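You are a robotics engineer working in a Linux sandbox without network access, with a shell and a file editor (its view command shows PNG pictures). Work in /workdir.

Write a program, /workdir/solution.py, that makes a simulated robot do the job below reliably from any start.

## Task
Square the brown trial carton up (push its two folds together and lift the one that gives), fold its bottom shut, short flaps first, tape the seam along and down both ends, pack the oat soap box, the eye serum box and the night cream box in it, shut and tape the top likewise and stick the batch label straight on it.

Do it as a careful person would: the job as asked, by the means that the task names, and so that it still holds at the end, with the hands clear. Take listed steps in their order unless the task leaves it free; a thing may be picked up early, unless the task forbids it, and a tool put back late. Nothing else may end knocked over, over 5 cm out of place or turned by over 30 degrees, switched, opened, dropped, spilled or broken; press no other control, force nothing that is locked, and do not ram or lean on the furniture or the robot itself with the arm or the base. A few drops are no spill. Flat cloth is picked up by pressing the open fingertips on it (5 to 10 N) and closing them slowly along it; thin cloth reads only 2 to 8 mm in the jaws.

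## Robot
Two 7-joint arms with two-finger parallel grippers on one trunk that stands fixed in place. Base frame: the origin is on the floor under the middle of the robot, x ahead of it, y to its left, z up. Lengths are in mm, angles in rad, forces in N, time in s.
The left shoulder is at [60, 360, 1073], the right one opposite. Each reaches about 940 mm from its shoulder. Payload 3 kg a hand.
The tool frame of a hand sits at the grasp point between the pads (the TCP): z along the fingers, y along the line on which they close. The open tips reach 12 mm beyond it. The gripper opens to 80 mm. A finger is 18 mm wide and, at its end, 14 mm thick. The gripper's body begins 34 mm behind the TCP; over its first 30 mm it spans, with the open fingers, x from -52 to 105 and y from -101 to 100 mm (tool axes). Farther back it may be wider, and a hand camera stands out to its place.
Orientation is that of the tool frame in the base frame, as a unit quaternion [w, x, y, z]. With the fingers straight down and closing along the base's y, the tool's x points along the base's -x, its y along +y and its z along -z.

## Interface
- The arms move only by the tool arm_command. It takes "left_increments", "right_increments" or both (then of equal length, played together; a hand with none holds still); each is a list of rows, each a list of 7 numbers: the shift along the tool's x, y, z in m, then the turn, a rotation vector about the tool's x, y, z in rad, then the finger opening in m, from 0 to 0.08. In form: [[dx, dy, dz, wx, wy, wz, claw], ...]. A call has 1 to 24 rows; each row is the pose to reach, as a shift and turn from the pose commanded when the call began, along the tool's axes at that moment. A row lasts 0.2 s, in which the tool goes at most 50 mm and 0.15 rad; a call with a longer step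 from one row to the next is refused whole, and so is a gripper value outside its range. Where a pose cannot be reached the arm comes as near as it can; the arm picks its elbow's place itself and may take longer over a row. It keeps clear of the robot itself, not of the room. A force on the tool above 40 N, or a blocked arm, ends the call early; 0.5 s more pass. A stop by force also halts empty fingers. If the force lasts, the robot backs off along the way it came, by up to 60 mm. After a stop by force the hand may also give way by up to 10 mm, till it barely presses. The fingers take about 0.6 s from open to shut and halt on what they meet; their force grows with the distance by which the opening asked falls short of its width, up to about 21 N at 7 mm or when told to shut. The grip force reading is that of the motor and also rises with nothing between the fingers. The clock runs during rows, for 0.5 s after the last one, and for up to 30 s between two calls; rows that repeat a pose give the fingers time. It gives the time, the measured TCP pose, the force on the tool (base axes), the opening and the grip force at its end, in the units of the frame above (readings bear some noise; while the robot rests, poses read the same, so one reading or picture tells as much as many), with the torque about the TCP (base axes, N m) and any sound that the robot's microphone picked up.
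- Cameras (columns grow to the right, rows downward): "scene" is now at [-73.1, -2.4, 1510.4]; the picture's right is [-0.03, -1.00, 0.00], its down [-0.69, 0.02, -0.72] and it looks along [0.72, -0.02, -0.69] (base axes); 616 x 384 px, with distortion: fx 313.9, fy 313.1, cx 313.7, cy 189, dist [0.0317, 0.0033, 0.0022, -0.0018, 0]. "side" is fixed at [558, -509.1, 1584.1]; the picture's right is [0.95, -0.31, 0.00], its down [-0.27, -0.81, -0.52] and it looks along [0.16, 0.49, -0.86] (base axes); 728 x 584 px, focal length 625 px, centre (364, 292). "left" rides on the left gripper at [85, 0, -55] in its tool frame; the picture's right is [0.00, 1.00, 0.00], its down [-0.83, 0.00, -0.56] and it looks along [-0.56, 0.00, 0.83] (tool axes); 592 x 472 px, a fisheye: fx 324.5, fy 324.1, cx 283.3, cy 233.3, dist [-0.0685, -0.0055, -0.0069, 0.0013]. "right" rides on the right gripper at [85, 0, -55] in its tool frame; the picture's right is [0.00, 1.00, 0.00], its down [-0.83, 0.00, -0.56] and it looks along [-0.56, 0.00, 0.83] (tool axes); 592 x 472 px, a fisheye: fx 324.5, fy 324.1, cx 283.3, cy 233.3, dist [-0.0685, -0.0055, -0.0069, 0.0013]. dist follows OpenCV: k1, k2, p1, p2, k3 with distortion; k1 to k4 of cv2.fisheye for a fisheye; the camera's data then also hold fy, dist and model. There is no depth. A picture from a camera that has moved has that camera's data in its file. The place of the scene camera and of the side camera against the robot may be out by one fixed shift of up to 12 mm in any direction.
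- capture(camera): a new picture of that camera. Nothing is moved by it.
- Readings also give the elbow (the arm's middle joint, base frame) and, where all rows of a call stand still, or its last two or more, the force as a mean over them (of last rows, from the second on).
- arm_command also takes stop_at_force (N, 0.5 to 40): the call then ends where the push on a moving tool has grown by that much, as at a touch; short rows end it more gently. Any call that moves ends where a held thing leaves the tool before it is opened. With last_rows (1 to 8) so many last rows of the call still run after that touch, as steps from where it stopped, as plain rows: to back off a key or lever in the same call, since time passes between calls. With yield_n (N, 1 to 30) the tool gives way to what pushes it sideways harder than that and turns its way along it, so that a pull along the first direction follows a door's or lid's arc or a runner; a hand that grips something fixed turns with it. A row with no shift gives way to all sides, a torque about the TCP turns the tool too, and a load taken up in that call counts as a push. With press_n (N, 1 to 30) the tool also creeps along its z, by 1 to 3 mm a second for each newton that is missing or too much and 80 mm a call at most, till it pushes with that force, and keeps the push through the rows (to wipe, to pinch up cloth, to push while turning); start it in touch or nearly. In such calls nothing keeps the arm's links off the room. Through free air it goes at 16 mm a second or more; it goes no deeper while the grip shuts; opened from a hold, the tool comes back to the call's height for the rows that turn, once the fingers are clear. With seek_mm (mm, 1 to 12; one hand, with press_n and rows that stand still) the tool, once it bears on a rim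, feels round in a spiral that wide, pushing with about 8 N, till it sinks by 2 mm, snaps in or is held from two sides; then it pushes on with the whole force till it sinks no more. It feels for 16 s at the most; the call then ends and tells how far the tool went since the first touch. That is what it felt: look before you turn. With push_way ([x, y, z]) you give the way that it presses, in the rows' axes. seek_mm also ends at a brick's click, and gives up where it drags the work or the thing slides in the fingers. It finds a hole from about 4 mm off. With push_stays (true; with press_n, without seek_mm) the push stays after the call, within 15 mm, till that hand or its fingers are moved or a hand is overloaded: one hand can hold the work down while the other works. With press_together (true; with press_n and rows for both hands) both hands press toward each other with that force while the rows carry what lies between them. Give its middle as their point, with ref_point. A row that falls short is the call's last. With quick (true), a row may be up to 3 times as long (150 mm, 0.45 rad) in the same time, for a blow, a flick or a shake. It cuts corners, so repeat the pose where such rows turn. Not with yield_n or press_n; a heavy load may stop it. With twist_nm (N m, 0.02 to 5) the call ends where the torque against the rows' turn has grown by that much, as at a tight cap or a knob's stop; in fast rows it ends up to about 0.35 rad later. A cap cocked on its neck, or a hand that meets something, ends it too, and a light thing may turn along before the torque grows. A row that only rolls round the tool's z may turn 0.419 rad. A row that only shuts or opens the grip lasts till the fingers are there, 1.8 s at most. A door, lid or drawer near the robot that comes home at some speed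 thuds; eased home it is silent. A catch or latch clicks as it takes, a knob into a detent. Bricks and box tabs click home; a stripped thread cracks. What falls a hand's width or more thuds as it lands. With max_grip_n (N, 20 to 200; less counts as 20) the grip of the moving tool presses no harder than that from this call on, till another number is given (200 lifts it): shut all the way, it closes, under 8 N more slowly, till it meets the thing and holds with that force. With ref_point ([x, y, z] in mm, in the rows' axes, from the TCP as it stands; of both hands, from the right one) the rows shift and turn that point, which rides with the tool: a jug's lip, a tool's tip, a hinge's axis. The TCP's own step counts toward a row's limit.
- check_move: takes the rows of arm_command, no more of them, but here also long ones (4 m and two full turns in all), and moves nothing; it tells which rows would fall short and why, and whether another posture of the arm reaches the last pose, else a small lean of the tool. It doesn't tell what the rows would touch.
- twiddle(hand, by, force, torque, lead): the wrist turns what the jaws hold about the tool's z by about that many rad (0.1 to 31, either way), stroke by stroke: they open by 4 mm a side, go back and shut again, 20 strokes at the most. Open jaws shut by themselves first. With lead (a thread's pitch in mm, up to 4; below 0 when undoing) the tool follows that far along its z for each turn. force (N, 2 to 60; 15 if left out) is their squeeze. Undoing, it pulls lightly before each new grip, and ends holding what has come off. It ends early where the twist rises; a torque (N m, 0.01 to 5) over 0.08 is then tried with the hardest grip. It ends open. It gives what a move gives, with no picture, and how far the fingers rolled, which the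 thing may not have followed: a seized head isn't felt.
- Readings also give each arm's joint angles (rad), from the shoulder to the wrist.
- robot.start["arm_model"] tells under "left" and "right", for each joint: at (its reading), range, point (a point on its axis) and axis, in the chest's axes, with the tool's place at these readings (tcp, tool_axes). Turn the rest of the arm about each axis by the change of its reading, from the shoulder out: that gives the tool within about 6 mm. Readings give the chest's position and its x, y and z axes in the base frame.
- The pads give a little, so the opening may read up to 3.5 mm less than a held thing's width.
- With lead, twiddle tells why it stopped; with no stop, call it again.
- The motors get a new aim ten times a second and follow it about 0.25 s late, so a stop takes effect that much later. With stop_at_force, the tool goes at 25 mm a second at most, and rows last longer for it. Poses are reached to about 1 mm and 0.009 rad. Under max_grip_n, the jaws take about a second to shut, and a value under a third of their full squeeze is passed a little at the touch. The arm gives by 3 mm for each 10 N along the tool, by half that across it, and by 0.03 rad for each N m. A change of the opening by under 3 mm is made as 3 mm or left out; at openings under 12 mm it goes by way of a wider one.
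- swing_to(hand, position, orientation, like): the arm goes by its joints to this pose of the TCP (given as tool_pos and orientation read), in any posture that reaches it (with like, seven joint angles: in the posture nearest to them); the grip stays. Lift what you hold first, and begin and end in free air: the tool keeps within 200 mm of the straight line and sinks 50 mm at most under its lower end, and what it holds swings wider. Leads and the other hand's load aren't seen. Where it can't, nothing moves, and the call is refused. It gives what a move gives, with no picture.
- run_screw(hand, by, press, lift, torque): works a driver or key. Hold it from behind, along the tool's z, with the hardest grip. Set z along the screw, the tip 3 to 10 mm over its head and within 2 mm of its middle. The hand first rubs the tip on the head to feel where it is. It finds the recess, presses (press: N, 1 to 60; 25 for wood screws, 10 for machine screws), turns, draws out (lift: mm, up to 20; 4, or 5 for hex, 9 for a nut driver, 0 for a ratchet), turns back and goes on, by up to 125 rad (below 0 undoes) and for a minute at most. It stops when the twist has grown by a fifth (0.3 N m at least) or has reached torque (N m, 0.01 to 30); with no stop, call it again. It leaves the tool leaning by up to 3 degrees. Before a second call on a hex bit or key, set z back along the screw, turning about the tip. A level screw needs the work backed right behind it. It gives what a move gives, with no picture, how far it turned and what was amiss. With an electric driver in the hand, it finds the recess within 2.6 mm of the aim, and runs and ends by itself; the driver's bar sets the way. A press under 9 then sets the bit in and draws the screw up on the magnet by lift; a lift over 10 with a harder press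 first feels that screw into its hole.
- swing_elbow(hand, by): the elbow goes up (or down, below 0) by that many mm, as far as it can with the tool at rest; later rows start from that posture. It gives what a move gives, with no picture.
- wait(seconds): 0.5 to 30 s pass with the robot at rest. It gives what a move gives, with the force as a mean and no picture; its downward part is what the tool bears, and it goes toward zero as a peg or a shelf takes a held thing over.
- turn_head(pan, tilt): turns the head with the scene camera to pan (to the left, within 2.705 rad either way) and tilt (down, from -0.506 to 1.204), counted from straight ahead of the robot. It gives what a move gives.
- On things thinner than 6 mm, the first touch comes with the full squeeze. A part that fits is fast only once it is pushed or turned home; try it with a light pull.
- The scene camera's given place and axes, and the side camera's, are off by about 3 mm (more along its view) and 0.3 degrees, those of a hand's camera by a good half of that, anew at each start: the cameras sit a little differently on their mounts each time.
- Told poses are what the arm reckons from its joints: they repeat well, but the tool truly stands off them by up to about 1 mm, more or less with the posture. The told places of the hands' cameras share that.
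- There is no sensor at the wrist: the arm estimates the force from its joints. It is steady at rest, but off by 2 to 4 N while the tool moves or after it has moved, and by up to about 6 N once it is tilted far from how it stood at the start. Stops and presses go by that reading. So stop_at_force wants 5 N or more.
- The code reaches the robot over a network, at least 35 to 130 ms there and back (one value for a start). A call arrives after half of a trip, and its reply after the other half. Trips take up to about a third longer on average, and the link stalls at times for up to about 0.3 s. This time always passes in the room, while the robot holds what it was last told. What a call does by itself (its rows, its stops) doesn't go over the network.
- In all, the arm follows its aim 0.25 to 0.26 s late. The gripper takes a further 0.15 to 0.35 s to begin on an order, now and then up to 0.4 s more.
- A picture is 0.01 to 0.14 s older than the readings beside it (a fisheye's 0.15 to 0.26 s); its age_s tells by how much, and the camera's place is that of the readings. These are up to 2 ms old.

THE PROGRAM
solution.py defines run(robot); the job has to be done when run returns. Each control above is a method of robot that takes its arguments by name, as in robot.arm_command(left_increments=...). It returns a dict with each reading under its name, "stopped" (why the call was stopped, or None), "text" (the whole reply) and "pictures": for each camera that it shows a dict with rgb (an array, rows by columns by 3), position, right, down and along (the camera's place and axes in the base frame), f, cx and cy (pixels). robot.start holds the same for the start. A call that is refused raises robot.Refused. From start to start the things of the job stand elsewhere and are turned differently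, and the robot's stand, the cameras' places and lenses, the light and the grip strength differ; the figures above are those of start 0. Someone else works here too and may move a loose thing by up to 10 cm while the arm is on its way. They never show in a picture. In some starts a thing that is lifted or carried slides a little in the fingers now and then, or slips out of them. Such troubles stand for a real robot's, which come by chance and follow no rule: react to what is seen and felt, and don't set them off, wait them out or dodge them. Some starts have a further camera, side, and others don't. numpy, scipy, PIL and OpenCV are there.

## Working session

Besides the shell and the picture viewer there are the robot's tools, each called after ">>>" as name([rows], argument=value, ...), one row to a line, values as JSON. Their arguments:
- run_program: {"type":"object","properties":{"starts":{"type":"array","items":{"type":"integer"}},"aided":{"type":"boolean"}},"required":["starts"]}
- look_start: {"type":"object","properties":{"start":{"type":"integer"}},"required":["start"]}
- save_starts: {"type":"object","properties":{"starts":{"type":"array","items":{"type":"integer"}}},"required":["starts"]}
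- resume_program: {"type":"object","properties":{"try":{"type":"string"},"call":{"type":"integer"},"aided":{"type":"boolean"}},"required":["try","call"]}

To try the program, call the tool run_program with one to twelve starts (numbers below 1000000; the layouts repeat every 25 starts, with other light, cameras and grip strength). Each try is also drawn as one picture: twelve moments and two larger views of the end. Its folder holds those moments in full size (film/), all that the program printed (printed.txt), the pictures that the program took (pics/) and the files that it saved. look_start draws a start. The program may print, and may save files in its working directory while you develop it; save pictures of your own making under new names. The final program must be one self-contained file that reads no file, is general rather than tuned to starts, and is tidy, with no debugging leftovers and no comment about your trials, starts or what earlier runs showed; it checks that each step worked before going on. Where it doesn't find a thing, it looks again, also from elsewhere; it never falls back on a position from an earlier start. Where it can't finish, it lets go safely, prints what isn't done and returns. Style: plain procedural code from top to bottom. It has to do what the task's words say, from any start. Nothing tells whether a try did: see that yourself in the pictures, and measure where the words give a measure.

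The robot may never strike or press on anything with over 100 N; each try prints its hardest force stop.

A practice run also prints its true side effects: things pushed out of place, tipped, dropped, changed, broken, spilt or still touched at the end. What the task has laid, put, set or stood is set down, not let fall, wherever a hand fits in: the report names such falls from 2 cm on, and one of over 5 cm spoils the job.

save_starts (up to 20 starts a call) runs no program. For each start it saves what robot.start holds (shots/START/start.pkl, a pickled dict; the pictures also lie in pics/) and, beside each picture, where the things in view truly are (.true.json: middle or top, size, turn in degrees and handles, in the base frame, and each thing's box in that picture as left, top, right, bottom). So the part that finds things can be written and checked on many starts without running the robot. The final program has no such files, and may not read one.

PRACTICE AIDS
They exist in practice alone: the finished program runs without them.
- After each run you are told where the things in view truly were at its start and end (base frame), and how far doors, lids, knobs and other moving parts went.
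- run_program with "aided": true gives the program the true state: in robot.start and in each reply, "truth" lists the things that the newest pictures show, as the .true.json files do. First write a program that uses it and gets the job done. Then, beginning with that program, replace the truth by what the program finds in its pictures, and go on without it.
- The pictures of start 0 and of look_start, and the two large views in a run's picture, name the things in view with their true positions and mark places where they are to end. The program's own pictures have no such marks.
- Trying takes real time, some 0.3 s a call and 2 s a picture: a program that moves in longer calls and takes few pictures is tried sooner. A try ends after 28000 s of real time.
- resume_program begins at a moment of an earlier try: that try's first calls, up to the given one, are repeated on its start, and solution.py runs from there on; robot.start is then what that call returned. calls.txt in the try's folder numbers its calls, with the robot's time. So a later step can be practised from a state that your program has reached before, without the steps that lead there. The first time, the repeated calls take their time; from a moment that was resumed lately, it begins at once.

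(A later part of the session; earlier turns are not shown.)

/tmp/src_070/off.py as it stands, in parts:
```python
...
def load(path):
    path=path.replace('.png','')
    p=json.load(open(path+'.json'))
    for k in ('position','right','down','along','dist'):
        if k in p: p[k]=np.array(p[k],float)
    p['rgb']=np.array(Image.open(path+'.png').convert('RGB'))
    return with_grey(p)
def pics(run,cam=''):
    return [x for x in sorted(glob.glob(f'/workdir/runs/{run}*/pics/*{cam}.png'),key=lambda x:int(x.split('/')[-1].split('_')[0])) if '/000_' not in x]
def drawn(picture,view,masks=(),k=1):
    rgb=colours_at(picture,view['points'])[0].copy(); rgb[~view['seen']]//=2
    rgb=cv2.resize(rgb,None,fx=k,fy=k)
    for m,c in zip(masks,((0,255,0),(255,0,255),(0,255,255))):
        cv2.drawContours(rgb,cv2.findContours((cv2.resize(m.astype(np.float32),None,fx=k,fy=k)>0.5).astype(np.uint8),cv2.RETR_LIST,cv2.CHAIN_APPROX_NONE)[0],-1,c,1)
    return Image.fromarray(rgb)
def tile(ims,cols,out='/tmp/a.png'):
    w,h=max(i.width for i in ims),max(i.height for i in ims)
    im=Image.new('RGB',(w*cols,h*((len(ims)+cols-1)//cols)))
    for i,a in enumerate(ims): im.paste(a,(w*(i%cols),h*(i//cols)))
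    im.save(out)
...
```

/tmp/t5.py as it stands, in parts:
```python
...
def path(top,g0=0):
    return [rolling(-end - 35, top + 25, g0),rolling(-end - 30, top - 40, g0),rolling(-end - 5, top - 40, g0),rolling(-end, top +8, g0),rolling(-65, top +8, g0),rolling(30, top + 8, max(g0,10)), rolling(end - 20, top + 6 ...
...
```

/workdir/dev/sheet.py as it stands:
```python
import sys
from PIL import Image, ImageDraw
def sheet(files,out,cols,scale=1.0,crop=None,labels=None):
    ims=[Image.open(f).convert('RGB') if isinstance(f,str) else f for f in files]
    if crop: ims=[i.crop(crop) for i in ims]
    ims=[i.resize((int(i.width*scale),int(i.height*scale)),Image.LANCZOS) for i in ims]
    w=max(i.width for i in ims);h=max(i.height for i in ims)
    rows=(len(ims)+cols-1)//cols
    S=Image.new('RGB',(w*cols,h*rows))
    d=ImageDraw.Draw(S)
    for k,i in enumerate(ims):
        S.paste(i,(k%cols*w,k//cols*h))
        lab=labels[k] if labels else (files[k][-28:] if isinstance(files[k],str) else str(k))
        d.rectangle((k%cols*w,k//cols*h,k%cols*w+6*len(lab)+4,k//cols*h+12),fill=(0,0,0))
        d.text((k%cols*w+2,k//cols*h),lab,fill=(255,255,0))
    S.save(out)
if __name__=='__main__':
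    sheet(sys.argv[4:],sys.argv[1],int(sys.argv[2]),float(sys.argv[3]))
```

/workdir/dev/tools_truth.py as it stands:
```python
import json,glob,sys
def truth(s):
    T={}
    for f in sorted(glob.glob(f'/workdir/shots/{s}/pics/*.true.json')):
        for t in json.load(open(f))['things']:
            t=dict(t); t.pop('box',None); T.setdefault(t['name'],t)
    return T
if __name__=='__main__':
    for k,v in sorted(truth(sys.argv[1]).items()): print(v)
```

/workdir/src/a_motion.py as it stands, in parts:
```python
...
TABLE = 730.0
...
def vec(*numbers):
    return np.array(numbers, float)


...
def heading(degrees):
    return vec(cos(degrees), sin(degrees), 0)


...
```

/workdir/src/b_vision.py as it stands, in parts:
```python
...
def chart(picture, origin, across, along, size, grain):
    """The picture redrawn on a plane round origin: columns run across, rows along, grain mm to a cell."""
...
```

View /tmp/a.png

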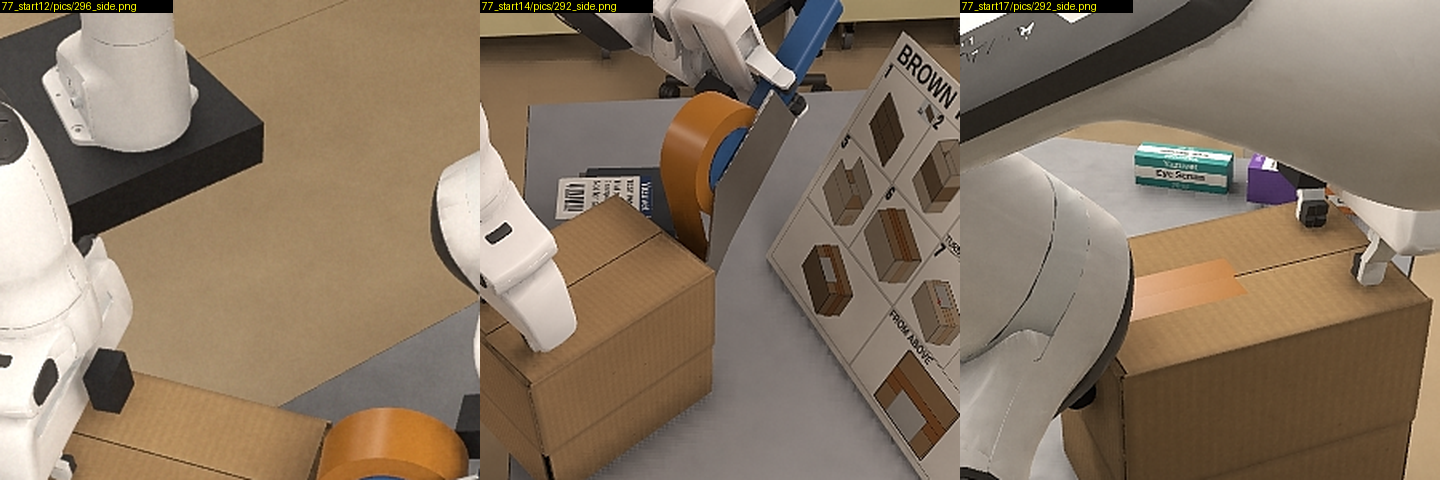

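```bash
cd /workdir/src; cat > /tmp/t.py <<'E'
import sys; sys.path.insert(0,'/workdir/src')
from off import *
ims=[]
for s,f in ((14,'256'),(12,'257'),(21,'256'),(17,'257'),(0,None),(3,None)):
    fs=[x for x in pics(f'077_start{s}','left') if 240<int(x.split('/')[-1].split('_')[0])<262]
    p=load(fs[-1]); 
    import re
    g=[l for l in open(f'/workdir/runs/077_start{s}/log.txt') if l.startswith('    gun [')]
    x,y,yaw=[float(v) for v in re.findall(r'-?\d+\.?\d*',g[1] if len(g)>1 and s in (14,21,0,3) else g[0])[:3]]
    v=chart(p,vec(x,y,TABLE+30)+150*heading(yaw),heading(yaw),heading(yaw+90),(90,90),0.5)
    ims.append(drawn(p,v))
tile(ims,3)
E
python3 /tmp/t.py
```

```text
(no output)
```

View /tmp/a.png

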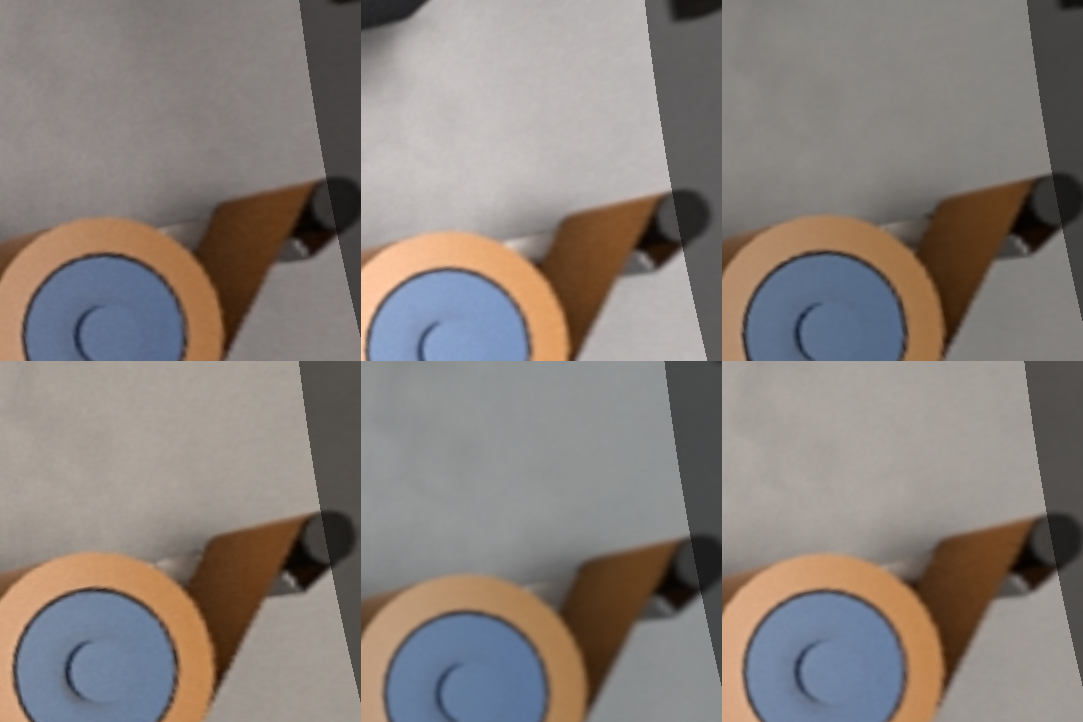

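```bash
cd /workdir/src; ./mk.py dev '
top=BOTTOM_UP+1.5
travel("right", astride(top + 90), top + 150, claw=70)
follow({"right": [astride(top + 60), astride(top - 10)]}, step=8)
follow({"left": [rolling(40, top + 110, 45, across=120), rolling(25, top + 50, 45)]}, turn=0.1)
S["sounds"] = []
def trial(along, lean, zs):
    print("lean", lean, "along", along)
    roll((along, top + 22, lean), step=10)
    for z in zs:
        roll((along, top + z, lean), step=4)
        if "rip" in S["sounds"]: return True
        if gap("left") > 23.2 or force("left")[2] > 22: break
    pause(2); roll((along+3, top + z, lean), step=4)
    if "rip" in S["sounds"]: return True
    roll((along, top + 22, lean), step=10)
for a, l, zs in ((50, 35, range(12, -8, -2)), (70, 25, range(14, -8, -2)), (90, 15, range(14, -8, -2)), (30, 62, range(12, -8, -3))):
    if trial(a, l, zs): break
gun_in_hand(); peek()
' 077_start14 tack_flaps
```

```text
resume 077_start14 call 237
```

>>> resume_program(try="077_start14", call=237, aided=true)

```text
start 14: the program ran to its end; ended at 539 s after 48 calls; force stops 0; side effects: tc carton back bottom is still touched; tc carton front bottom is still touched; tc gun is still touched; picture: runs/078_start14/film.png
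truly, at the start (base frame, mm): brown trial carton middle [699.0, 92.0, 732.0], turned -84.0 degrees; oat soap box middle [766.0, -399.0, 745.0], turned -45.0 degrees; brown trial carton inside top [655.0, 87.0, 808.0], turned -84.0 degrees; eye serum box middle [888.0, -244.0, 747.0], turned 36.0 degrees; night cream box middle [671.0, -263.0, 750.0], turned -152.0 degrees; batch label middle [713.0, 311.0, 805.0], turned -93.0 degrees; label feeder middle [739.0, 310.0, 767.0], turned -93.0 degrees; brown trial carton left bottom flap middle [611.0, 118.0, 738.0], turned to 0.0 degrees (shut 90.0, open 0.0); brown trial carton right bottom flap middle [634.0, -101.0, 734.0], turned to -0.0 degrees (shut 90.0, open 0.0); brown trial carton left wall middle [696.0, 127.0, 738.0], turned to 2.0 degrees (shut 90.0, open 0.0); brown trial carton front bottom flap middle [611.0, 82.0, 732.0], turned to 0.0 degrees (shut 90.0, open 0.0); brown trial carton back bottom flap middle [627.0, -67.0, 741.0], turned to 0.0 degrees (shut 90.0, open 0.0); brown trial carton right wall middle [719.0, -92.0, 734.0], turned to 2.0 degrees (shut 90.0, open 0.0); brown trial carton back wall middle [715.0, -57.0, 741.0], turned to 178.0 degrees (shut 90.0, open 0.0); brown trial carton left top flap middle [780.0, 136.0, 738.0], turned to 0.0 degrees (shut 90.0, open 0.0); brown trial carton front top flap middle [788.0, 101.0, 732.0], turned to 0.0 degrees (shut 90.0, open 0.0)
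truly, at the end (base frame, mm): brown trial carton middle [644.0, 116.0, 856.0], turned -142.0 degrees; oat soap box middle [659.0, -510.0, 745.0], turned 1.0 degrees; brown trial carton inside top [691.0, 56.0, 901.0], turned -142.0 degrees; eye serum box middle [846.0, -510.0, 747.0], turned 0.0 degrees; night cream box middle [747.0, -509.0, 750.0], turned 180.0 degrees; batch label middle [713.0, 311.0, 805.0], turned -93.0 degrees; brown trial carton right bottom flap middle [632.0, 9.0, 900.0], turned to 94.6 degrees (shut 90.0, open 0.0); brown trial carton right wall middle [602.0, -14.0, 856.0], turned to 89.1 degrees (shut 90.0, open 0.0); blue tape gun middle [797.0, 130.0, 1031.0], turned -138.0 degrees; brown trial carton back bottom flap middle [713.0, 24.0, 907.0], turned to 90.5 degrees (shut 90.0, open 0.0); brown trial carton front bottom flap middle [667.0, 86.0, 907.0], turned to 90.5 degrees (shut 90.0, open 0.0); brown trial carton back wall middle [737.0, -6.0, 856.0], turned to 90.9 degrees (shut 90.0, open 0.0); brown trial carton left bottom flap middle [748.0, 101.0, 901.0], turned to 93.6 degrees (shut 90.0, open 0.0); brown trial carton right top flap middle [602.0, -14.0, 771.0], turned to -0.0 degrees (shut 90.0, open 0.0); brown trial carton back top flap middle [736.0, -6.0, 768.0], turned to 0.9 degrees (shut 90.0, open 0.0); brown trial carton front top flap middle [644.0, 116.0, 768.0], turned to 0.9 degrees (shut 90.0, open 0.0)
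truly, parts that move: brown trial carton left bottom flap turns from 90 (shut) to 0 (open) degrees: 0 at the start, 0 to 149.7 on the way, 93.6 at the end; brown trial carton right bottom flap turns from 90 (shut) to 0 (open) degrees: -0 at the start, -0 to 154.1 on the way, 94.6 at the end; brown trial carton left wall turns from 90 (shut) to 0 (open) degrees: 2 at the start, 2 to 135 on the way, 89 at the end; brown trial carton front bottom flap turns from 90 (shut) to 0 (open) degrees: 0 at the start, -76.3 to 91.1 on the way, 90.5 at the end; brown trial carton back bottom flap turns from 90 (shut) to 0 (open) degrees: 0 at the start, -73.7 to 91.4 on the way, 90.5 at the end; brown trial carton right wall turns from 90 (shut) to 0 (open) degrees: 2 at the start, 2 to 135 on the way, 89.1 at the end; brown trial carton back wall turns from 90 (shut) to 0 (open) degrees: 178 at the start, 45 to 178 on the way, 90.9 at the end; brown trial carton left top flap turns from 90 (shut) to 0 (open) degrees: 0 at the start, 0 to 0 on the way, 0 at the end
    T  @285 bb=90 bt=1 bw=91 fb=90 ft=1 lb=94 rb=95 rt=-0 rw=89 | C [644.0, 116.0, 856.0] y-142 t90 | inside [691.0, 56.0, 901.0] y-142 tNone
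END @285 t=538.8 real=130
```

```bash
cd /workdir; ls runs | tail -2; ./lg | cut -c1-150
```

```text
077_start9
078_start14
lean 35 along 50
    roller @241 [ 46.3  -0.5 932.6] e [-1.1 -0.5  0.4] F [-0.2 -6.6] M 0.17 T -0.19 g22.0 R [-3.7 17.6] 
    roller @242 [ 45.   -1.3 926.2] e [-2.3 -1.3  3.9] F [1.8 1.3] M -0.31 T -0.42 g22.0 R [-3.2 17.5] 
    roller @243 [ 44.7  -1.4 926.1] e [-2.6 -1.4  5.8] F [2.2 3.3] M -0.49 T -0.50 g22.0 R [-3.  17.2] 
    roller @244 [ 44.   -1.5 925.9] e [-3.4 -1.5  7.6] F [1.5 6.3] M -0.66 T -0.66 g22.0 R [-2.9 17.2] 
    roller @245 [ 43.7  -1.6 925.3] e [-3.7 -1.6  9. ] F [2.3 7.5] M -0.86 T -0.80 g22.0 R [-2.8 17.1] 
    roller @246 [ 43.1  -2.  924.8] e [-4.3 -2.  10.5] F [1.3 8.1] M -0.93 T -0.93 g22.0 R [-2.7 17. ] 
    roller @247 [ 42.4  -2.  922.9] e [-5.  -2.  10.6] F [3.2 8.1] M -1.03 T -1.01 g22.3 R [-2.5 16.8] 
    roller @248 [ 42.7  -2.  920.9] e [-4.6 -2.  10.6] F [2.8 6.4] M -1.06 T -1.00 g22.6 R [-2.6 17. ] 
    roller @249 [ 42.2  -1.9 919.2] e [-5.2 -1.9 11. ] F [2.6 8. ] M -1.04 T -1.04 g22.9 R [-2.9 17.1] 
    roller @250 [ 41.2  -1.6 916.6] e [-6.2 -1.6 10.3] F [2.5 8.5] M -1.05 T -1.11 g23.2 R [-2.9 17.2] 
    roller @251 [ 41.7  -1.2 914.4] e [-5.7 -1.2 10.1] F [1.9 7.4] M -0.96 T -1.11 g23.6 R [-2.9 17. ] 
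    roller @253 [ 43.7  -1.2 913.1] e [-6.7 -1.2  8.8] F [0.7 5.1] M -1.04 T -1.20 g23.9 R [-3.  17.3] 
    roller @254 [ 48.4  -0.2 931.6] e [ 1.  -0.2 -0.7] F [ 2.1 -6.9] M 0.01 T 0.20 g22.0 R [-3.8 17.6] 
lean 25 along 70
    roller @255 [ 67.   -0.2 931.5] e [-0.9 -0.2 -0.1] F [ 1.9 -7.6] M -0.03 T -0.12 g22.0 R [-2.9 16.9] 
    roller @256 [ 66.6  -0.6 926.9] e [-1.3 -0.6  3.3] F [-0.7  0.5] M -0.26 T -0.20 g22.0 R [-3.4 17.5] 
    roller @257 [ 66.7  -0.4 926.9] e [-1.2 -0.4  5.3] F [-0.1  4. ] M -0.31 T -0.20 g22.0 R [-2.7 17.1] 
    roller @258 [ 66.3  -0.5 926.8] e [-1.6 -0.5  7.2] F [0.2 7.3] M -0.41 T -0.28 g22.0 R [-2.6 16.9] 
    roller @259 [ 65.9  -0.4 926.8] e [-2.1 -0.4  9.2] F [ 0.8 10.3] M -0.53 T -0.40 g22.0 R [-2.4 16.7] 
    roller @260 [ 66.1  -0.9 926.5] e [-1.8 -0.9 10.9] F [ 0.9 13.8] M -0.65 T -0.42 g22.0 R [-2.1 16.4] 
    roller @261 [ 65.9  -0.9 926.3] e [-2.  -0.9 12.7] F [ 1.3 15.3] M -0.70 T -0.54 g22.0 R [-1.8 16.3] 
    roller @262 [ 65.4  -1.7 924.7] e [-2.5 -1.7 13.1] F [ 1.3 17.8] M -0.85 T -0.66 g22.0 R [-1.8 16.1] 
    roller @263 [ 64.5  -2.2 922.4] e [-3.4 -2.2 12.8] F [ 2.8 15.5] M -0.97 T -0.79 g22.6 R [-1.7 16.2] 
    roller @264 [ 63.8  -2.8 919.7] e [-4.1 -2.8 12.2] F [ 3.3 14.3] M -1.02 T -0.87 g23.2 R [-2.1 16.3] 
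    roller @265 [ 63.5  -1.9 917.2] e [-4.4 -1.9 11.6] F [ 3.9 13.4] M -1.10 T -0.91 g23.6 R [-2.1 16.2] 
    roller @267 [ 65.5  -1.8 915.8] e [-5.4 -1.8 10.3] F [ 3.6 12.8] M -1.17 T -0.98 g23.9 R [-2.5 16.6] 
    roller @268 [ 69.1   0.3 931.1] e [ 1.1  0.3 -0.5] F [-0.5 -6.5] M 0.21 T 0.15 g22.0 R [-3.6 17.3] 
lean 15 along 90
    roller @269 [ 88.7  -0.1 931.3] e [ 0.  -0.1  0.2] F [ 0.1 -6.5] M 0.02 T -0.10 g22.0 R [-3.2 17.1] 
    roller @270 [ 89.6  -0.7 924.6] e [ 0.9 -0.7  1.5] F [-0.2 -2.3] M 0.09 T -0.01 g22.0 R [-3.2 17.1] 
    roller @271 [ 89.3  -0.3 924.6] e [ 0.6 -0.3  3.5] F [0.3 2.3] M 0.09 T 0.03 g22.0 R [-2.7 16.9] 
    roller @272 [ 89.5  -0.2 924.3] e [ 0.8 -0.2  5.1] F [0.4 6. ] M 0.06 T 0.07 g22.0 R [-2.5 16.8] 
    roller @273 [ 89.4  -0.5 924.2] e [ 0.7 -0.5  7.1] F [0.7 9.2] M 0.06 T 0.09 g22.0 R [-2.3 16.6] 
    roller @274 [ 89.6  -0.5 924. ] e [ 0.9 -0.5  8.8] F [ 1.1 11.3] M -0.02 T 0.11 g22.0 R [-2.2 16.7] 
    roller @275 [ 89.6  -0.2 923.8] e [ 0.9 -0.2 10.6] F [ 2.1 13.6] M -0.04 T 0.07 g22.0 R [-1.6 16. ] 
    roller @276 [ 89.   -0.8 923.7] e [ 0.3 -0.8 12.5] F [ 2.8 17. ] M 0.00 T 0.07 g22.0 R [-1.4 15.8] 
    roller @277 [ 89.4  -1.  923.5] e [ 0.7 -1.  14.4] F [ 2.6 19.5] M -0.07 T 0.11 g22.0 R [-1.1 15.6] 
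    roller @278 [ 89.5  -1.9 923.3] e [ 0.9 -1.9 16.2] F [ 3.3 23.9] M -0.11 T 0.13 g22.0 R [-0.8 15.3] 
    roller @280 [ 89.4  -2.7 923.1] e [-2.3 -2.7 16. ] F [ 1.2 24.2] M -0.45 T -0.23 g22.0 R [-1.5 16.2] 
    roller @281 [ 88.3   0.5 930.8] e [-0.4  0.5 -0.4] F [ 0.2 -7.4] M 0.17 T -0.01 g22.0 R [-3.2 17.2] 
lean 62 along 30
    roller @282 [ 28.5   0.2 934.7] e [1.2 0.2 0.1] F [ 0.7 -6.8] M 0.27 T 0.13 g22.0 R [-3.7 17.3] r
    roller @283 [ 28.1  -0.  925. ] e [ 0.8 -0.   0.4] F [ 0.1 -4.6] M 0.28 T 0.05 g22.0 R [-2.9 17. ] r
        gun in hand [-51.7  15.7 -11.8] [array([ 41.9,  -1.2, -18. ])]
    T  @285 bb=90 bw=91 fb=90 lb=94 rb=95 rw=89 | inside [691.0, 56.0, 901.0] y-142 tNone
END @285 t=538.8 real=130
```

```bash
cd /workdir/src; ls -la; wc -l *.py; cat a_motion.py
```

```text
total 128
drwxr-xr-x 2 agent agent  4096 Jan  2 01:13 .
drwxr-xr-x 9 agent agent  4096 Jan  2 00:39 ..
-rw-r--r-- 1 agent agent 11227 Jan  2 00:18 a_motion.py
-rw-r--r-- 1 agent agent  2993 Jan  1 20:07 arms.py
-rw-r--r-- 1 agent agent 17241 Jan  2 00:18 b_vision.py
-rw-r--r-- 1 agent agent  6415 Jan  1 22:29 c_boxes.py
-rw-r--r-- 1 agent agent 17887 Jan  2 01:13 d_erect.py
-rw-r--r-- 1 agent agent 11350 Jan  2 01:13 e_tape.py
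-rw-r--r-- 1 agent agent   289 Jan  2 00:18 ed.py
-rw-r--r-- 1 agent agent  1985 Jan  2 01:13 f_pack.py
-rw-r--r-- 1 agent agent  5129 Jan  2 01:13 g_label.py
-rw-r--r-- 1 agent agent  1025 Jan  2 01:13 lint.py
-rwxr-xr-x 1 agent agent  1215 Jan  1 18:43 mk.py
-rw-r--r-- 1 agent agent  1799 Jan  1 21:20 off.py
-rw-r--r-- 1 agent agent  5165 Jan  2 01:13 overlay.py
-rw-r--r-- 1 agent agent   126 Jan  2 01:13 trace.txt
-rw-r--r-- 1 agent agent  3659 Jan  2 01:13 z_run.py
  277 a_motion.py
   52 arms.py
  328 b_vision.py
  149 c_boxes.py
  401 d_erect.py
  276 e_tape.py
    9 ed.py
   50 f_pack.py
  113 g_label.py
   15 lint.py
   21 mk.py
   33 off.py
   98 overlay.py
   86 z_run.py
 1908 total
"""Erects, tapes, packs, shuts and labels a carton with two arms.

Lengths are in mm and angles in degrees, in the base frame. A pose is (position, rotation matrix).
A step that cannot be finished raises RuntimeError; run() then lets go and says what is left.
"""
import itertools
import re

import cv2
import numpy as np
from scipy.spatial.transform import Rotation

HANDS = ("left", "right")
X, Y, UP = np.eye(3)
TABLE = 730.0
TIP = 12.6                        # from the TCP to the ends of the fingers
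LENGTH, WIDTH = 223.0, 153.0      # the carton, from the middle of a wall to that of the opposite one
WALL, FLAP, CARD = 101.0, 75.0, 3.0
END = (LENGTH + CARD) / 2         # from its middle to the outside of an end wall
FLAT = 372.0                      # the flat carton, from fold to fold
FEEDER_TOP = TABLE + 75
ROLLER = np.array([-191.5, -32.5, -16.4])      # the middle of the tape gun's roller, in the axes of the hand that holds it
SAG = 1.5                         # how far the gun's weight turns that hand when the gun is level
LEG = 46.0                        # how far the tape runs down each end wall
LABEL_OUT = 33.0                  # from the seam to the middle of the label
BOXES = {"oat soap box": ("orange", (80.0, 52.0, 30.0)),
         "eye serum box": ("teal", (100.0, 34.0, 34.0)),
         "night cream box": ("purple", (52.0, 52.0, 40.0))}
# How a box is packed: its side of the seam, how far from the seam its middle and the TCP go, the tilt of the hand
# and the height at which its foot is let go.
STOWED = {"oat soap box": (1, 32.0, 24.0, -30.0, TABLE + 4),
          "night cream box": (-1, 45.0, 28.0, -27.0, TABLE + 9),
          "eye serum box": (1, 20.0, 20.0, -30.0, TABLE + 43)}
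PARKED = {"oat soap box": 65.0, "night cream box": 155.0, "eye serum box": 255.0}      # from the table's front edge
SLANT = 38.0                           # the azimuth of the seam while the flaps are folded and taped
BOTTOM_UP, UPRIGHT = 907.5, 834.0      # the height of the long flaps' hinges as the carton stands
OPEN, SPREAD, FOLDED, SHUT = (0, 0), (-41, 0), (44, 90), (90, 90)      # how far the long and short flaps are bent in
ELBOW_OUT = [-1.9, 0.83, 1.97, 2.27, -0.77, 1.36, 0.45]      # joint angles of an arm at rest
ELBOW_UP = [-0.15, -0.24, 0.0, 2.32, 0.0, 1.07, -0.15]

S = {}                            # the robot, its last reply, the poses and openings last asked, what is known


# ---------------------------------------------------------------- geometry

def vec(*numbers):
    return np.array(numbers, float)


def unit(v):
    return np.asarray(v, float) / np.linalg.norm(v)


def sin(degrees):
    return np.sin(np.radians(degrees))


def cos(degrees):
    return np.cos(np.radians(degrees))


def wrap(degrees, period=360.0):
    return (degrees + period / 2) % period - period / 2


def heading(degrees):
    return vec(cos(degrees), sin(degrees), 0)


def azimuth(v):
    return np.degrees(np.arctan2(v[1], v[0]))


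def level(p, z):
    return vec(p[0], p[1], z)


def turned(axis, degrees):
    return Rotation.from_rotvec(unit(axis) * np.radians(degrees)).as_matrix()


def axes(z, x):
    """Tool orientation with the fingers along z and the camera on the side of x."""
    z = unit(z)
    x = unit(x - z * np.dot(x, z))
    return np.column_stack([x, np.cross(z, x), z])


def facing(way, tilt=0.0):
    """Fingers down and the camera toward the azimuth way; the wrist leans that way by tilt."""
    return axes(-UP * cos(tilt) - heading(way) * sin(tilt), heading(way))


def by_tip(p, r):
    """The pose that has the ends of the fingers at p."""
    return p - TIP * r[:, 2], r


def shoulder(hand):
    return S["chest"] + vec(60, 360 if hand == "left" else -360, 0)


def in_reach(hand, pose):
    back = shoulder(hand) - (pose[0] - 207 * pose[1][:, 2])
    along = back @ pose[1][:, 2]
    return np.hypot(along, np.sqrt(back @ back - along ** 2) - 88) < 703


def roll_of(hand, pose):
    """How far the wrist is rolled from the middle of its range."""
    lean = Rotation.align_vectors([-UP], [pose[1][:, 2]])[0].as_matrix()
    middle = azimuth(pose[0] - shoulder(hand)) + (135 if hand == "left" else 225)
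    return wrap(azimuth(lean @ pose[1][:, 0]) - middle), middle, Rotation.from_matrix(lean.T).as_rotvec()


def can_take(hand, pose):
    return in_reach(hand, pose) and abs(roll_of(hand, pose)[0]) < 155


def drawn_back(pose, by):
    return pose[0] - by * pose[1][:, 2], pose[1]


def drawn_in(hand, pose):
    """The pose itself, or the first one toward the shoulder, at the same height, that the arm reaches."""
    while not in_reach(hand, pose):
        pose = pose[0] + 5 * unit((shoulder(hand) - pose[0]) * [1, 1, 0]), pose[1]
    return pose


def lattice(x0, x1, y0, y1, z0, z1):
    lines = [np.linspace(a, b, 2 + int(abs(b - a) / 14)) for a, b in ((x0, x1), (y0, y1), (z0, z1))]
    return np.stack(np.meshgrid(*lines), -1).reshape(-1, 3)


def hand_points(pose, opening):
    """Points that fill a hand: its body, the block behind it, the camera, the flange and the fingers."""
    parts = [(-20, 20, -101, 101, -105, -34), (-53, -30, -16, 16, -82, -44), (76, 111, -13, 13, -80, -48),
             (-44, 44, -44, 44, -150, -110)]
    for side in (-1, 1):
        parts += [(-9, 9, side * opening / 2, side * (opening / 2 + 14), -8, TIP),
                  (-9, 9, side * opening / 2, side * (opening / 2 + 27), -34, -15)]
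    return pose[0] + np.vstack([lattice(*part) for part in parts]) @ pose[1].T


def room(points, blocks):
    """How far points stay from upright blocks, each given as (middle of its foot, azimuth, size)."""
    return min([(np.abs((points - p - UP * size[2] / 2) @ turned(UP, yaw)) - vec(*size) / 2).max(1).min()
                for p, yaw, size in blocks], default=np.inf)


# ---------------------------------------------------------------- moving

def measured(hand):
    w, x, y, z = S["last"][hand + "_orientation"]
    return vec(*S["last"][hand + "_tool_pos"]), Rotation.from_quat([x, y, z, w]).as_matrix()


def force(hand):
    return vec(*S["last"][hand + "_wrist_force"])


def gap(hand):
    return S["last"][hand + "_finger_gap"]


def need(good, trouble):
    if not good:
        raise RuntimeError(trouble)


def blend(a, b, t):
    turn = Rotation.from_matrix(a[1].T @ b[1]).as_rotvec()
    return a[0] + (b[0] - a[0]) * t, a[1] @ Rotation.from_rotvec(turn * t).as_matrix()


def rows_for(paths, step, turn):
    """Cuts each hand's list of poses into the same number of short steps."""
    dense = {hand: [] for hand in paths}
    at = {hand: S["aim"][hand] for hand in paths}
    for k in range(max(map(len, paths.values()))):
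        goal = {hand: path[min(k, len(path) - 1)] for hand, path in paths.items()}
        count = max(max(np.linalg.norm(goal[hand][0] - at[hand][0]) / step,
                        Rotation.from_matrix(at[hand][1].T @ goal[hand][1]).magnitude() / turn) for hand in paths)
        count = max(1, int(np.ceil(count - 1e-6)))
        for hand in paths:
            dense[hand] += [blend(at[hand], goal[hand], (i + 1) / count) for i in range(count)]
        at = goal
    return dense


def attempt(paths, step=40.0, turn=0.13, claw=None, **options):
    """Moves hands through lists of poses, in step with each other. Returns why they stopped early, or None."""
    if claw is not None:
        S["claw"].update({hand: float(np.clip(claw, 0, 80)) for hand in paths})
    dense = rows_for(paths, step, turn)
    for first in range(0, len(next(iter(dense.values()))), 24):
        part = {hand: [S["aim"][hand]] + poses[first:first + 24] for hand, poses in dense.items()}
        rows = {hand + "_increments": [
            [*map(float, poses[0][1].T @ (p - poses[0][0]) / 1000),
             *map(float, Rotation.from_matrix(poses[0][1].T @ r).as_rotvec()), S["claw"][hand] / 1000]
            for p, r in poses[1:]] for hand, poses in part.items()}
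        S["last"] = S["robot"].arm_command(**rows, **options)
        S["sounds"] += re.findall(r"\w+", " ".join(re.findall(r"heard:(.*)", S["last"]["text"])))
        why = S["last"]["stopped"] or ("out of reach" if "out of reach" in S["last"]["text"] else None)
        for hand, poses in part.items():
            if why and "lies on the row's line" in why:
                row = int(re.search(r"row (\d+)", why).group(1))
                near = poses[max(0, row - 3):row + 1]
                fine = [blend(a, b, t) for a, b in zip(near, near[1:]) for t in np.linspace(0, 1, 41)]
                S["aim"][hand] = min(fine, key=lambda pose: np.linalg.norm(pose[0] - measured(hand)[0]))
            else:
                S["aim"][hand] = measured(hand) if why or "press_n" in options else poses[-1]
        if why:
            for hand in HANDS:
                if hand not in paths and "force" in why:
                    S["aim"][hand] = measured(hand)
            return why
    return None


def follow(paths, **options):
    why = attempt(paths, **options)
    need(why is None, f"a move was stopped ({why})")


def move(hand, p=None, r=None, **options):
    aim = S["aim"][hand]
    follow({hand: [(aim[0] if p is None else p, aim[1] if r is None else r)]}, **options)


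def shift(hand, by, **options):
    move(hand, S["aim"][hand][0] + by, **options)


def both(pairs, **options):
    """Moves the two hands through a list of (left pose, right pose)."""
    follow({"left": [pair[0] for pair in pairs], "right": [pair[1] for pair in pairs]}, **options)


def feel(hand, p, newtons=6.0):
    """Moves slowly toward p. Tells whether the hand met something on the way."""
    why = attempt({hand: [(p, S["aim"][hand][1])]}, step=5, stop_at_force=newtons)
    need(why is None or "force" in why, f"a move was stopped ({why})")
    return why is not None


def pause(seconds):
    S["last"] = S["robot"].wait(seconds=seconds)


def route(hand, pose, height):
    """Poses that lead up to a height, across and down to a pose, rolling the wrist the way that it can go."""
    start = S["aim"][hand]
    ends = [(level(p, max(p[2], height)), r) for p, r in (start, pose)]
    (roll0, middle0, lean0), (roll1, middle1, lean1) = roll_of(hand, ends[0]), roll_of(hand, ends[1])
    way0, way1 = middle0 + roll0, middle1 + roll1
    across = [(ends[0][0] + (ends[1][0] - ends[0][0]) * t,
               Rotation.from_rotvec(lean0 + (lean1 - lean0) * t).as_matrix() @ facing(way0 + (way1 - way0) * t))
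              for t in (0.25, 0.5, 0.75)]
    return [*[drawn_in(hand, stop) for stop in (ends[0], *across, ends[1])], pose]


def travel(hand, pose, height, **options):
    follow({hand: route(hand, pose, height)}, **options)


def travel_both(pair, height, **options):
    follow({hand: route(hand, pose, height) for hand, pose in zip(HANDS, pair)}, **options)


def rest(*hands, posture=ELBOW_UP):
    """Takes hands out of the way and brings their arms back to the same posture each time."""
    poses = {hand: (vec(520, 430 if hand == "left" else -430, 1080), facing(180)) for hand in hands}
    follow({hand: route(hand, pose, 1050) for hand, pose in poses.items()})
    for hand, (p, _) in poses.items():
        S["last"] = S["robot"].swing_to(hand=hand, position=p.tolist(), orientation=[0.0, 0.0, 1.0, 0.0], like=posture)
```

```bash
cd /workdir/src; cat e_tape.py
```

```text
# ---------------------------------------------------------------- the tape gun

def find_left(what, locate, near):
    """Looks for the gun or the label with the left hand: where it is expected, where the head sees it, elsewhere."""
    for near in [near, "head", *[vec(x, S["edge"] + y, TABLE) for y in (1020, 880) for x in (720, 620)]]:
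        if isinstance(near, str):
            rest("left")
            near = (locate(snapshot("scene")) or [None])[0]
        found = None if near is None else locate(look_down("left", near, 980))
        if found:
            return found
    raise RuntimeError(f"the {what} was not found")


def find_label():
    S["label"] = find_left("batch label", locate_label, S.get("label", [None])[0])
    p, yaw = S["label"]
    S["feeder"] = level(p + 14 * heading(yaw), TABLE), yaw, (144, 118, FEEDER_TOP - TABLE)
    return p, yaw


def find_gun():
    S["gun"] = find_left("tape gun", locate_gun, S.get("gun", [None])[0])
    return S["gun"]


def on_handle(gun, z):
    return level(gun[0], z), facing(gun[1] + 180)


def holds_gun():
    return 17 < gap("left") < 27


def drag_gun(goal):
    """Nips the top of the gun's handle, with the hand above the feeder, and draws the gun over the table."""
    travel("left", on_handle(S["gun"], TABLE + 130), 930, claw=44)
    feel("left", on_handle(S["gun"], TABLE + 48)[0])
    attempt({"left": [S["aim"]["left"]]}, claw=0)
    show("nip", "left")  #DEV
    if 15 < gap("left") < 38 and not attempt({"left": [on_handle(goal, S["aim"]["left"][0][2])]}, step=6, turn=0.04):
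        S["gun"] = goal
    move("left", claw=44)
    shift("left", 50 * UP, step=20)


def gun_room(gun):
    """The room that the gun, and the hand deep on its handle, have to the feeder and the carton."""
    p, r = on_handle(gun, TABLE + TIP)
    points = np.vstack([hand_points((p, r), 40), p + lattice(-203, -30, -45, 80, -30, 10) @ r.T])
    return room(points, [S["feeder"], (*S["carton"], (LENGTH, WIDTH, 230))])


def free_place(gun):
    """The nearest place of the gun in which the hand gets down round its handle."""
    for _, x, y in sorted((np.hypot(x, y), x, y) for x in range(-150, 151, 10) for y in range(-150, 151, 10)):
        place = gun[0] + vec(x, y, 0), gun[1]
        further = place[0] + 15 * unit(place[0] - shoulder("left")), gun[1]
        if place[0][0] > S["front"] + 60 and in_reach("left", on_handle(further, TABLE + TIP)) and gun_room(place) > 14:
            return place
    raise RuntimeError("there is no room for the hand round the tape gun's handle")


def gun_ready():
    """The way from above the table to where the gun waits, upright and clear of the carton."""
    return [(vec(690, 460, 1050), facing(190)), (vec(690, 340, 1110), axes(-Y, UP + 0.5 * X))]


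def handle_distance():
    """How far the gun's handle is from the left camera, by the width that it has in the picture."""
    picture, r = snapshot("left"), measured("left")[1]
    ys, xs = np.meshgrid(np.arange(-20, 20, 0.05), np.arange(-3, 0, 0.5))
    rgb = colours_at(picture, picture["position"] + np.dstack([xs, ys, np.full_like(xs, 20)]) @ r.T)[0]
    rgb = cv2.blur(rgb.astype(np.float32), (5, 5))
    handle = (rgb[..., 2] > 1.25 * rgb[..., 0]) | (rgb.max(2) < 20)
    return 21 / max(0.1, 2 * handle.mean())


def lift_gun(gun):
    """Shuts the hand on the handle, lifts the gun a little and notes how far its front droops. Tells whether it holds."""
    for claw in (28, 19, 0):
        attempt({"left": [S["aim"]["left"]]}, claw=claw)
    lying = handle_distance()
    if not holds_gun() or attempt({"left": [on_handle(gun, TABLE + 40)]}, step=6):
        return False
    pause(1)
    S["droop"] = np.clip(np.degrees((lying - handle_distance()) / 84), 0, 9)
    show(f"gun up, droop {S['droop']:.1f} {lying:.1f}", "left"); gun_in_hand()  #DEV
    return holds_gun()


def take_gun():
    """Takes the gun deep in the left hand, with the palm on its handle."""
    find_label()
    for _ in range(6):
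        gun = find_gun()
        S.setdefault("gun home", gun)
        grasp = on_handle(gun, TABLE + TIP + 0.6)
        if gun_room(gun) < 6 or not in_reach("left", grasp):
            drag_gun(free_place(gun))
            continue
        travel("left", on_handle(gun, TABLE + 90), 930, claw=40)
        if not feel("left", grasp[0] + 6 * UP):
            attempt({"left": [grasp]}, step=1.2)
            show("deep", "left")  #DEV
            if lift_gun(gun):
                S["held"]["left"] = "gun"
                follow({"left": [on_handle(gun, 900)]}, step=12)
                if DROP: return  #DEV
                return follow({"left": route("left", gun_ready()[0], 1000) + gun_ready()[1:]}, step=30, turn=0.1)
        move("left", claw=40)
        move("left", *on_handle(gun, TABLE + 100), step=20)
    raise RuntimeError("the tape gun could not be picked up")


def lay_gun_down():
    """Lays the gun down near where it was at first, but with room for the hand."""
    gun = S["gun"] = free_place(S["gun home"])
    follow({"left": [*gun_ready()[::-1], on_handle(gun, 900), on_handle(gun, TABLE + 100)]}, step=30, turn=0.1)
    follow({"left": [on_handle(gun, TABLE + 35)]}, step=12)
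    attempt({"left": [on_handle(gun, TABLE + TIP + 1.5)]}, step=2)
    move("left", claw=40)
    S["held"]["left"] = None
    shift("left", 90 * UP, step=20)


def return_gun():
    """Draws the gun back to where it lay at first."""
    home = S["gun home"]
    for _ in range(4):
        p, yaw = find_gun()
        if np.linalg.norm(p - home[0]) < 20 and abs(wrap(yaw - home[1])) < 8:
            return
        drag_gun((home[0] + 6 * heading(home[1] + 90), home[1]))
    raise RuntimeError("the tape gun is not back in its place")


# ---------------------------------------------------------------- taping

def on_carton(along, across, z):
    """A point given along and across the seam, from the carton's middle."""
    middle, yaw = S["carton"]
    return level(middle + along * heading(yaw) + across * heading(yaw + 90), z)


def rolling(along, z, lean, twist=0.0, across=0.0):
    """The pose that has the axle of the gun's roller over the seam and the gun leaning ahead by an angle.

    The hand leans by twist more than the gun, which so is pried round in the jaws and pressed against a wall.
    """
    ahead = heading(S["carton"][1])
    r = axes(np.cross(ahead, UP), ahead * sin(lean) + UP * cos(lean))
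    return on_carton(along, across, z) - r @ ROLLER, r @ turned(UP, -SAG * sin(lean) - twist) @ turned(Y, -S["droop"])


def astride(z):
    """The pose that has the open right fingertips on both long flaps, at the near end of the seam."""
    return by_tip(on_carton(-78, 0, z), facing(S["carton"][1] + 180, 8))


def at_the_side(z):
    """The pose that has the right fingertips near the hinge of the right flap, with the hand clear of the gun."""
    return by_tip(on_carton(0, -57, z), facing(S["carton"][1] - 100, 45))


def roll(*stops, step=5):
    """Takes the roller through stops, each as for rolling(), as near as the arm reaches."""
    why = attempt({"left": [rolling(*stop) for stop in stops]}, step=step, turn=0.1)
    roller()  #DEV
    need(why in (None, "out of reach"), f"the tape gun was stopped ({why})")
    need(15 < gap("left") < 36, "the tape gun left the hand")


def roller_held_up():
    """By how much the roller is kept from the height asked, which tells how hard it presses."""
    is_at, asked = [p + r @ ROLLER for p, r in (measured("left"), S["aim"]["left"])]
    return is_at[2] - asked[2]


def leverage():
    """The moment in N m with which the gun tries to turn in the jaws."""
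    return vec(*S["last"]["left_moment"]) @ measured("left")[1][:, 2]


def pry(along, z, lean, moment):
    """Twists the hand till the roller presses on a wall with that moment, or the gun forces the jaws far apart."""
    idle = leverage()
    for twist in np.sign(moment) * np.arange(2, 19, 2):
        roll((along, z, lean, twist))
        if gap("left") > 25.4 or (leverage() - idle) / moment > 1:
            break
    return twist


def roll_to_far_end(top, low):
    """Rolls on at the height low, then down the far wall, and raises the handle there till the blade cuts."""
    roll((END - 6, low - 3, 41), step=7)
    roll((END + 20, low, 48), (END + 20, top - 18, 54))
    twist = pry(END + 13, top - 18, 54, 0.8)
    roll((END + 13, top - LEG, 54, twist), step=4)
    peek()  #DEV
    for lean in range(42, 21, -4):
        roll((END + 13, top - LEG, lean, twist))
        if "snap" in S["sounds"]:
            break
    roll((END + 25, top - LEG, lean), (END + 30, top - LEG + 10, 35), (END + 30, top + 60, 35), step=12)
    gun_in_hand()  #DEV


def tack_flaps(top):
    """Holds the long flaps down and tapes the far half of the seam, so that they stay shut by themselves.

    Returns the height at which the roller presses on the seam.
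    """
    travel("right", astride(top + 90), top + 150, claw=70)
    follow({"right": [astride(top + 60), astride(top - 10)]}, step=8)
    show("hold", "right"); peek()  #DEV
    need(measured("right")[0][2] < top + TIP + 6, "the long flaps do not go down")
    follow({"left": [rolling(40, top + 110, 45, across=120), rolling(25, top + 50, 45)]}, turn=0.1)
    roll((25, top + 18, 45), step=10)
    S["sounds"] = []
    for z in np.arange(top + 12, top - 9, -4):
        roll((25, z, 45), step=4)
        if roller_held_up() > 2.5:
            break
    low = z + roller_held_up() - 6
    roll((27, low, 45), step=4)
    roll_to_far_end(top, low)
    need(S["sounds"].count("rip") > 2, "the tape does not take")
    S["flaps"] = SHUT
    follow({"right": [astride(top + 50)]}, step=15)
    peek("tacked")  #DEV
    return low


def tape_seam(top, low):
    """Runs one strip up the near wall, along the seam and down the far wall."""
    travel("right", at_the_side(top + 50), top + 70, claw=0)
    follow({"right": [at_the_side(top - 5)]}, step=8)
    show("side", "right"); peek()  #DEV
    S["sounds"] = []
    roll((0, top + 60, 10), (-END - 28, top + 50, 10), step=40)
    roll((-END - 24, top - LEG, 15), step=15)
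    twist = pry(-END - 13, top - LEG, 15, -1.15)
    roll((-END - 13, top - 3, 15, twist), step=4)
    roll((-END - 12, top - 3, 15), (-END - 12, top + 15, 18), (-END + 6, top + 17, 41))
    roll((-END + 10, low + 2, 41), (0, low, 41))
    peek()  #DEV
    roll_to_far_end(top, low)
    follow({"right": [at_the_side(top + 50)]}, step=15)


def taped(hinge):
    """Looks at the seam and at both ends. Tells whether tape lies all along them."""
    find_carton(hinge, SHUT)
    yaw = S["carton"][1]
    good = tape_shows(snapshot("right"), on_carton(0, 0, hinge + 1.5), heading(yaw + 90), heading(yaw), END - 10)
    for hand, side in (("right", -1), ("left", 1)):
        picture = look_from(hand, on_carton(side * 225, side * 100, hinge + 100), yaw + 128 - 90 * side, 14)
        good &= tape_shows(picture, on_carton(side * END, 0, hinge - 24), heading(yaw + 90), UP, 16)
        rest(hand)
    return good


def tape_shut(hinge):
    top = hinge + 1.5
    place_for_work(hinge, S["flaps"])
    take_gun()
    find_carton(hinge, S["flaps"])
    need(stands_at(work_place(), SLANT), "the carton has left its place")
    tape_seam(top, tack_flaps(top))
    lay_gun_down()
    rest(*HANDS)
    need(taped(hinge), "tape is missing on the seam or on an end")
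```

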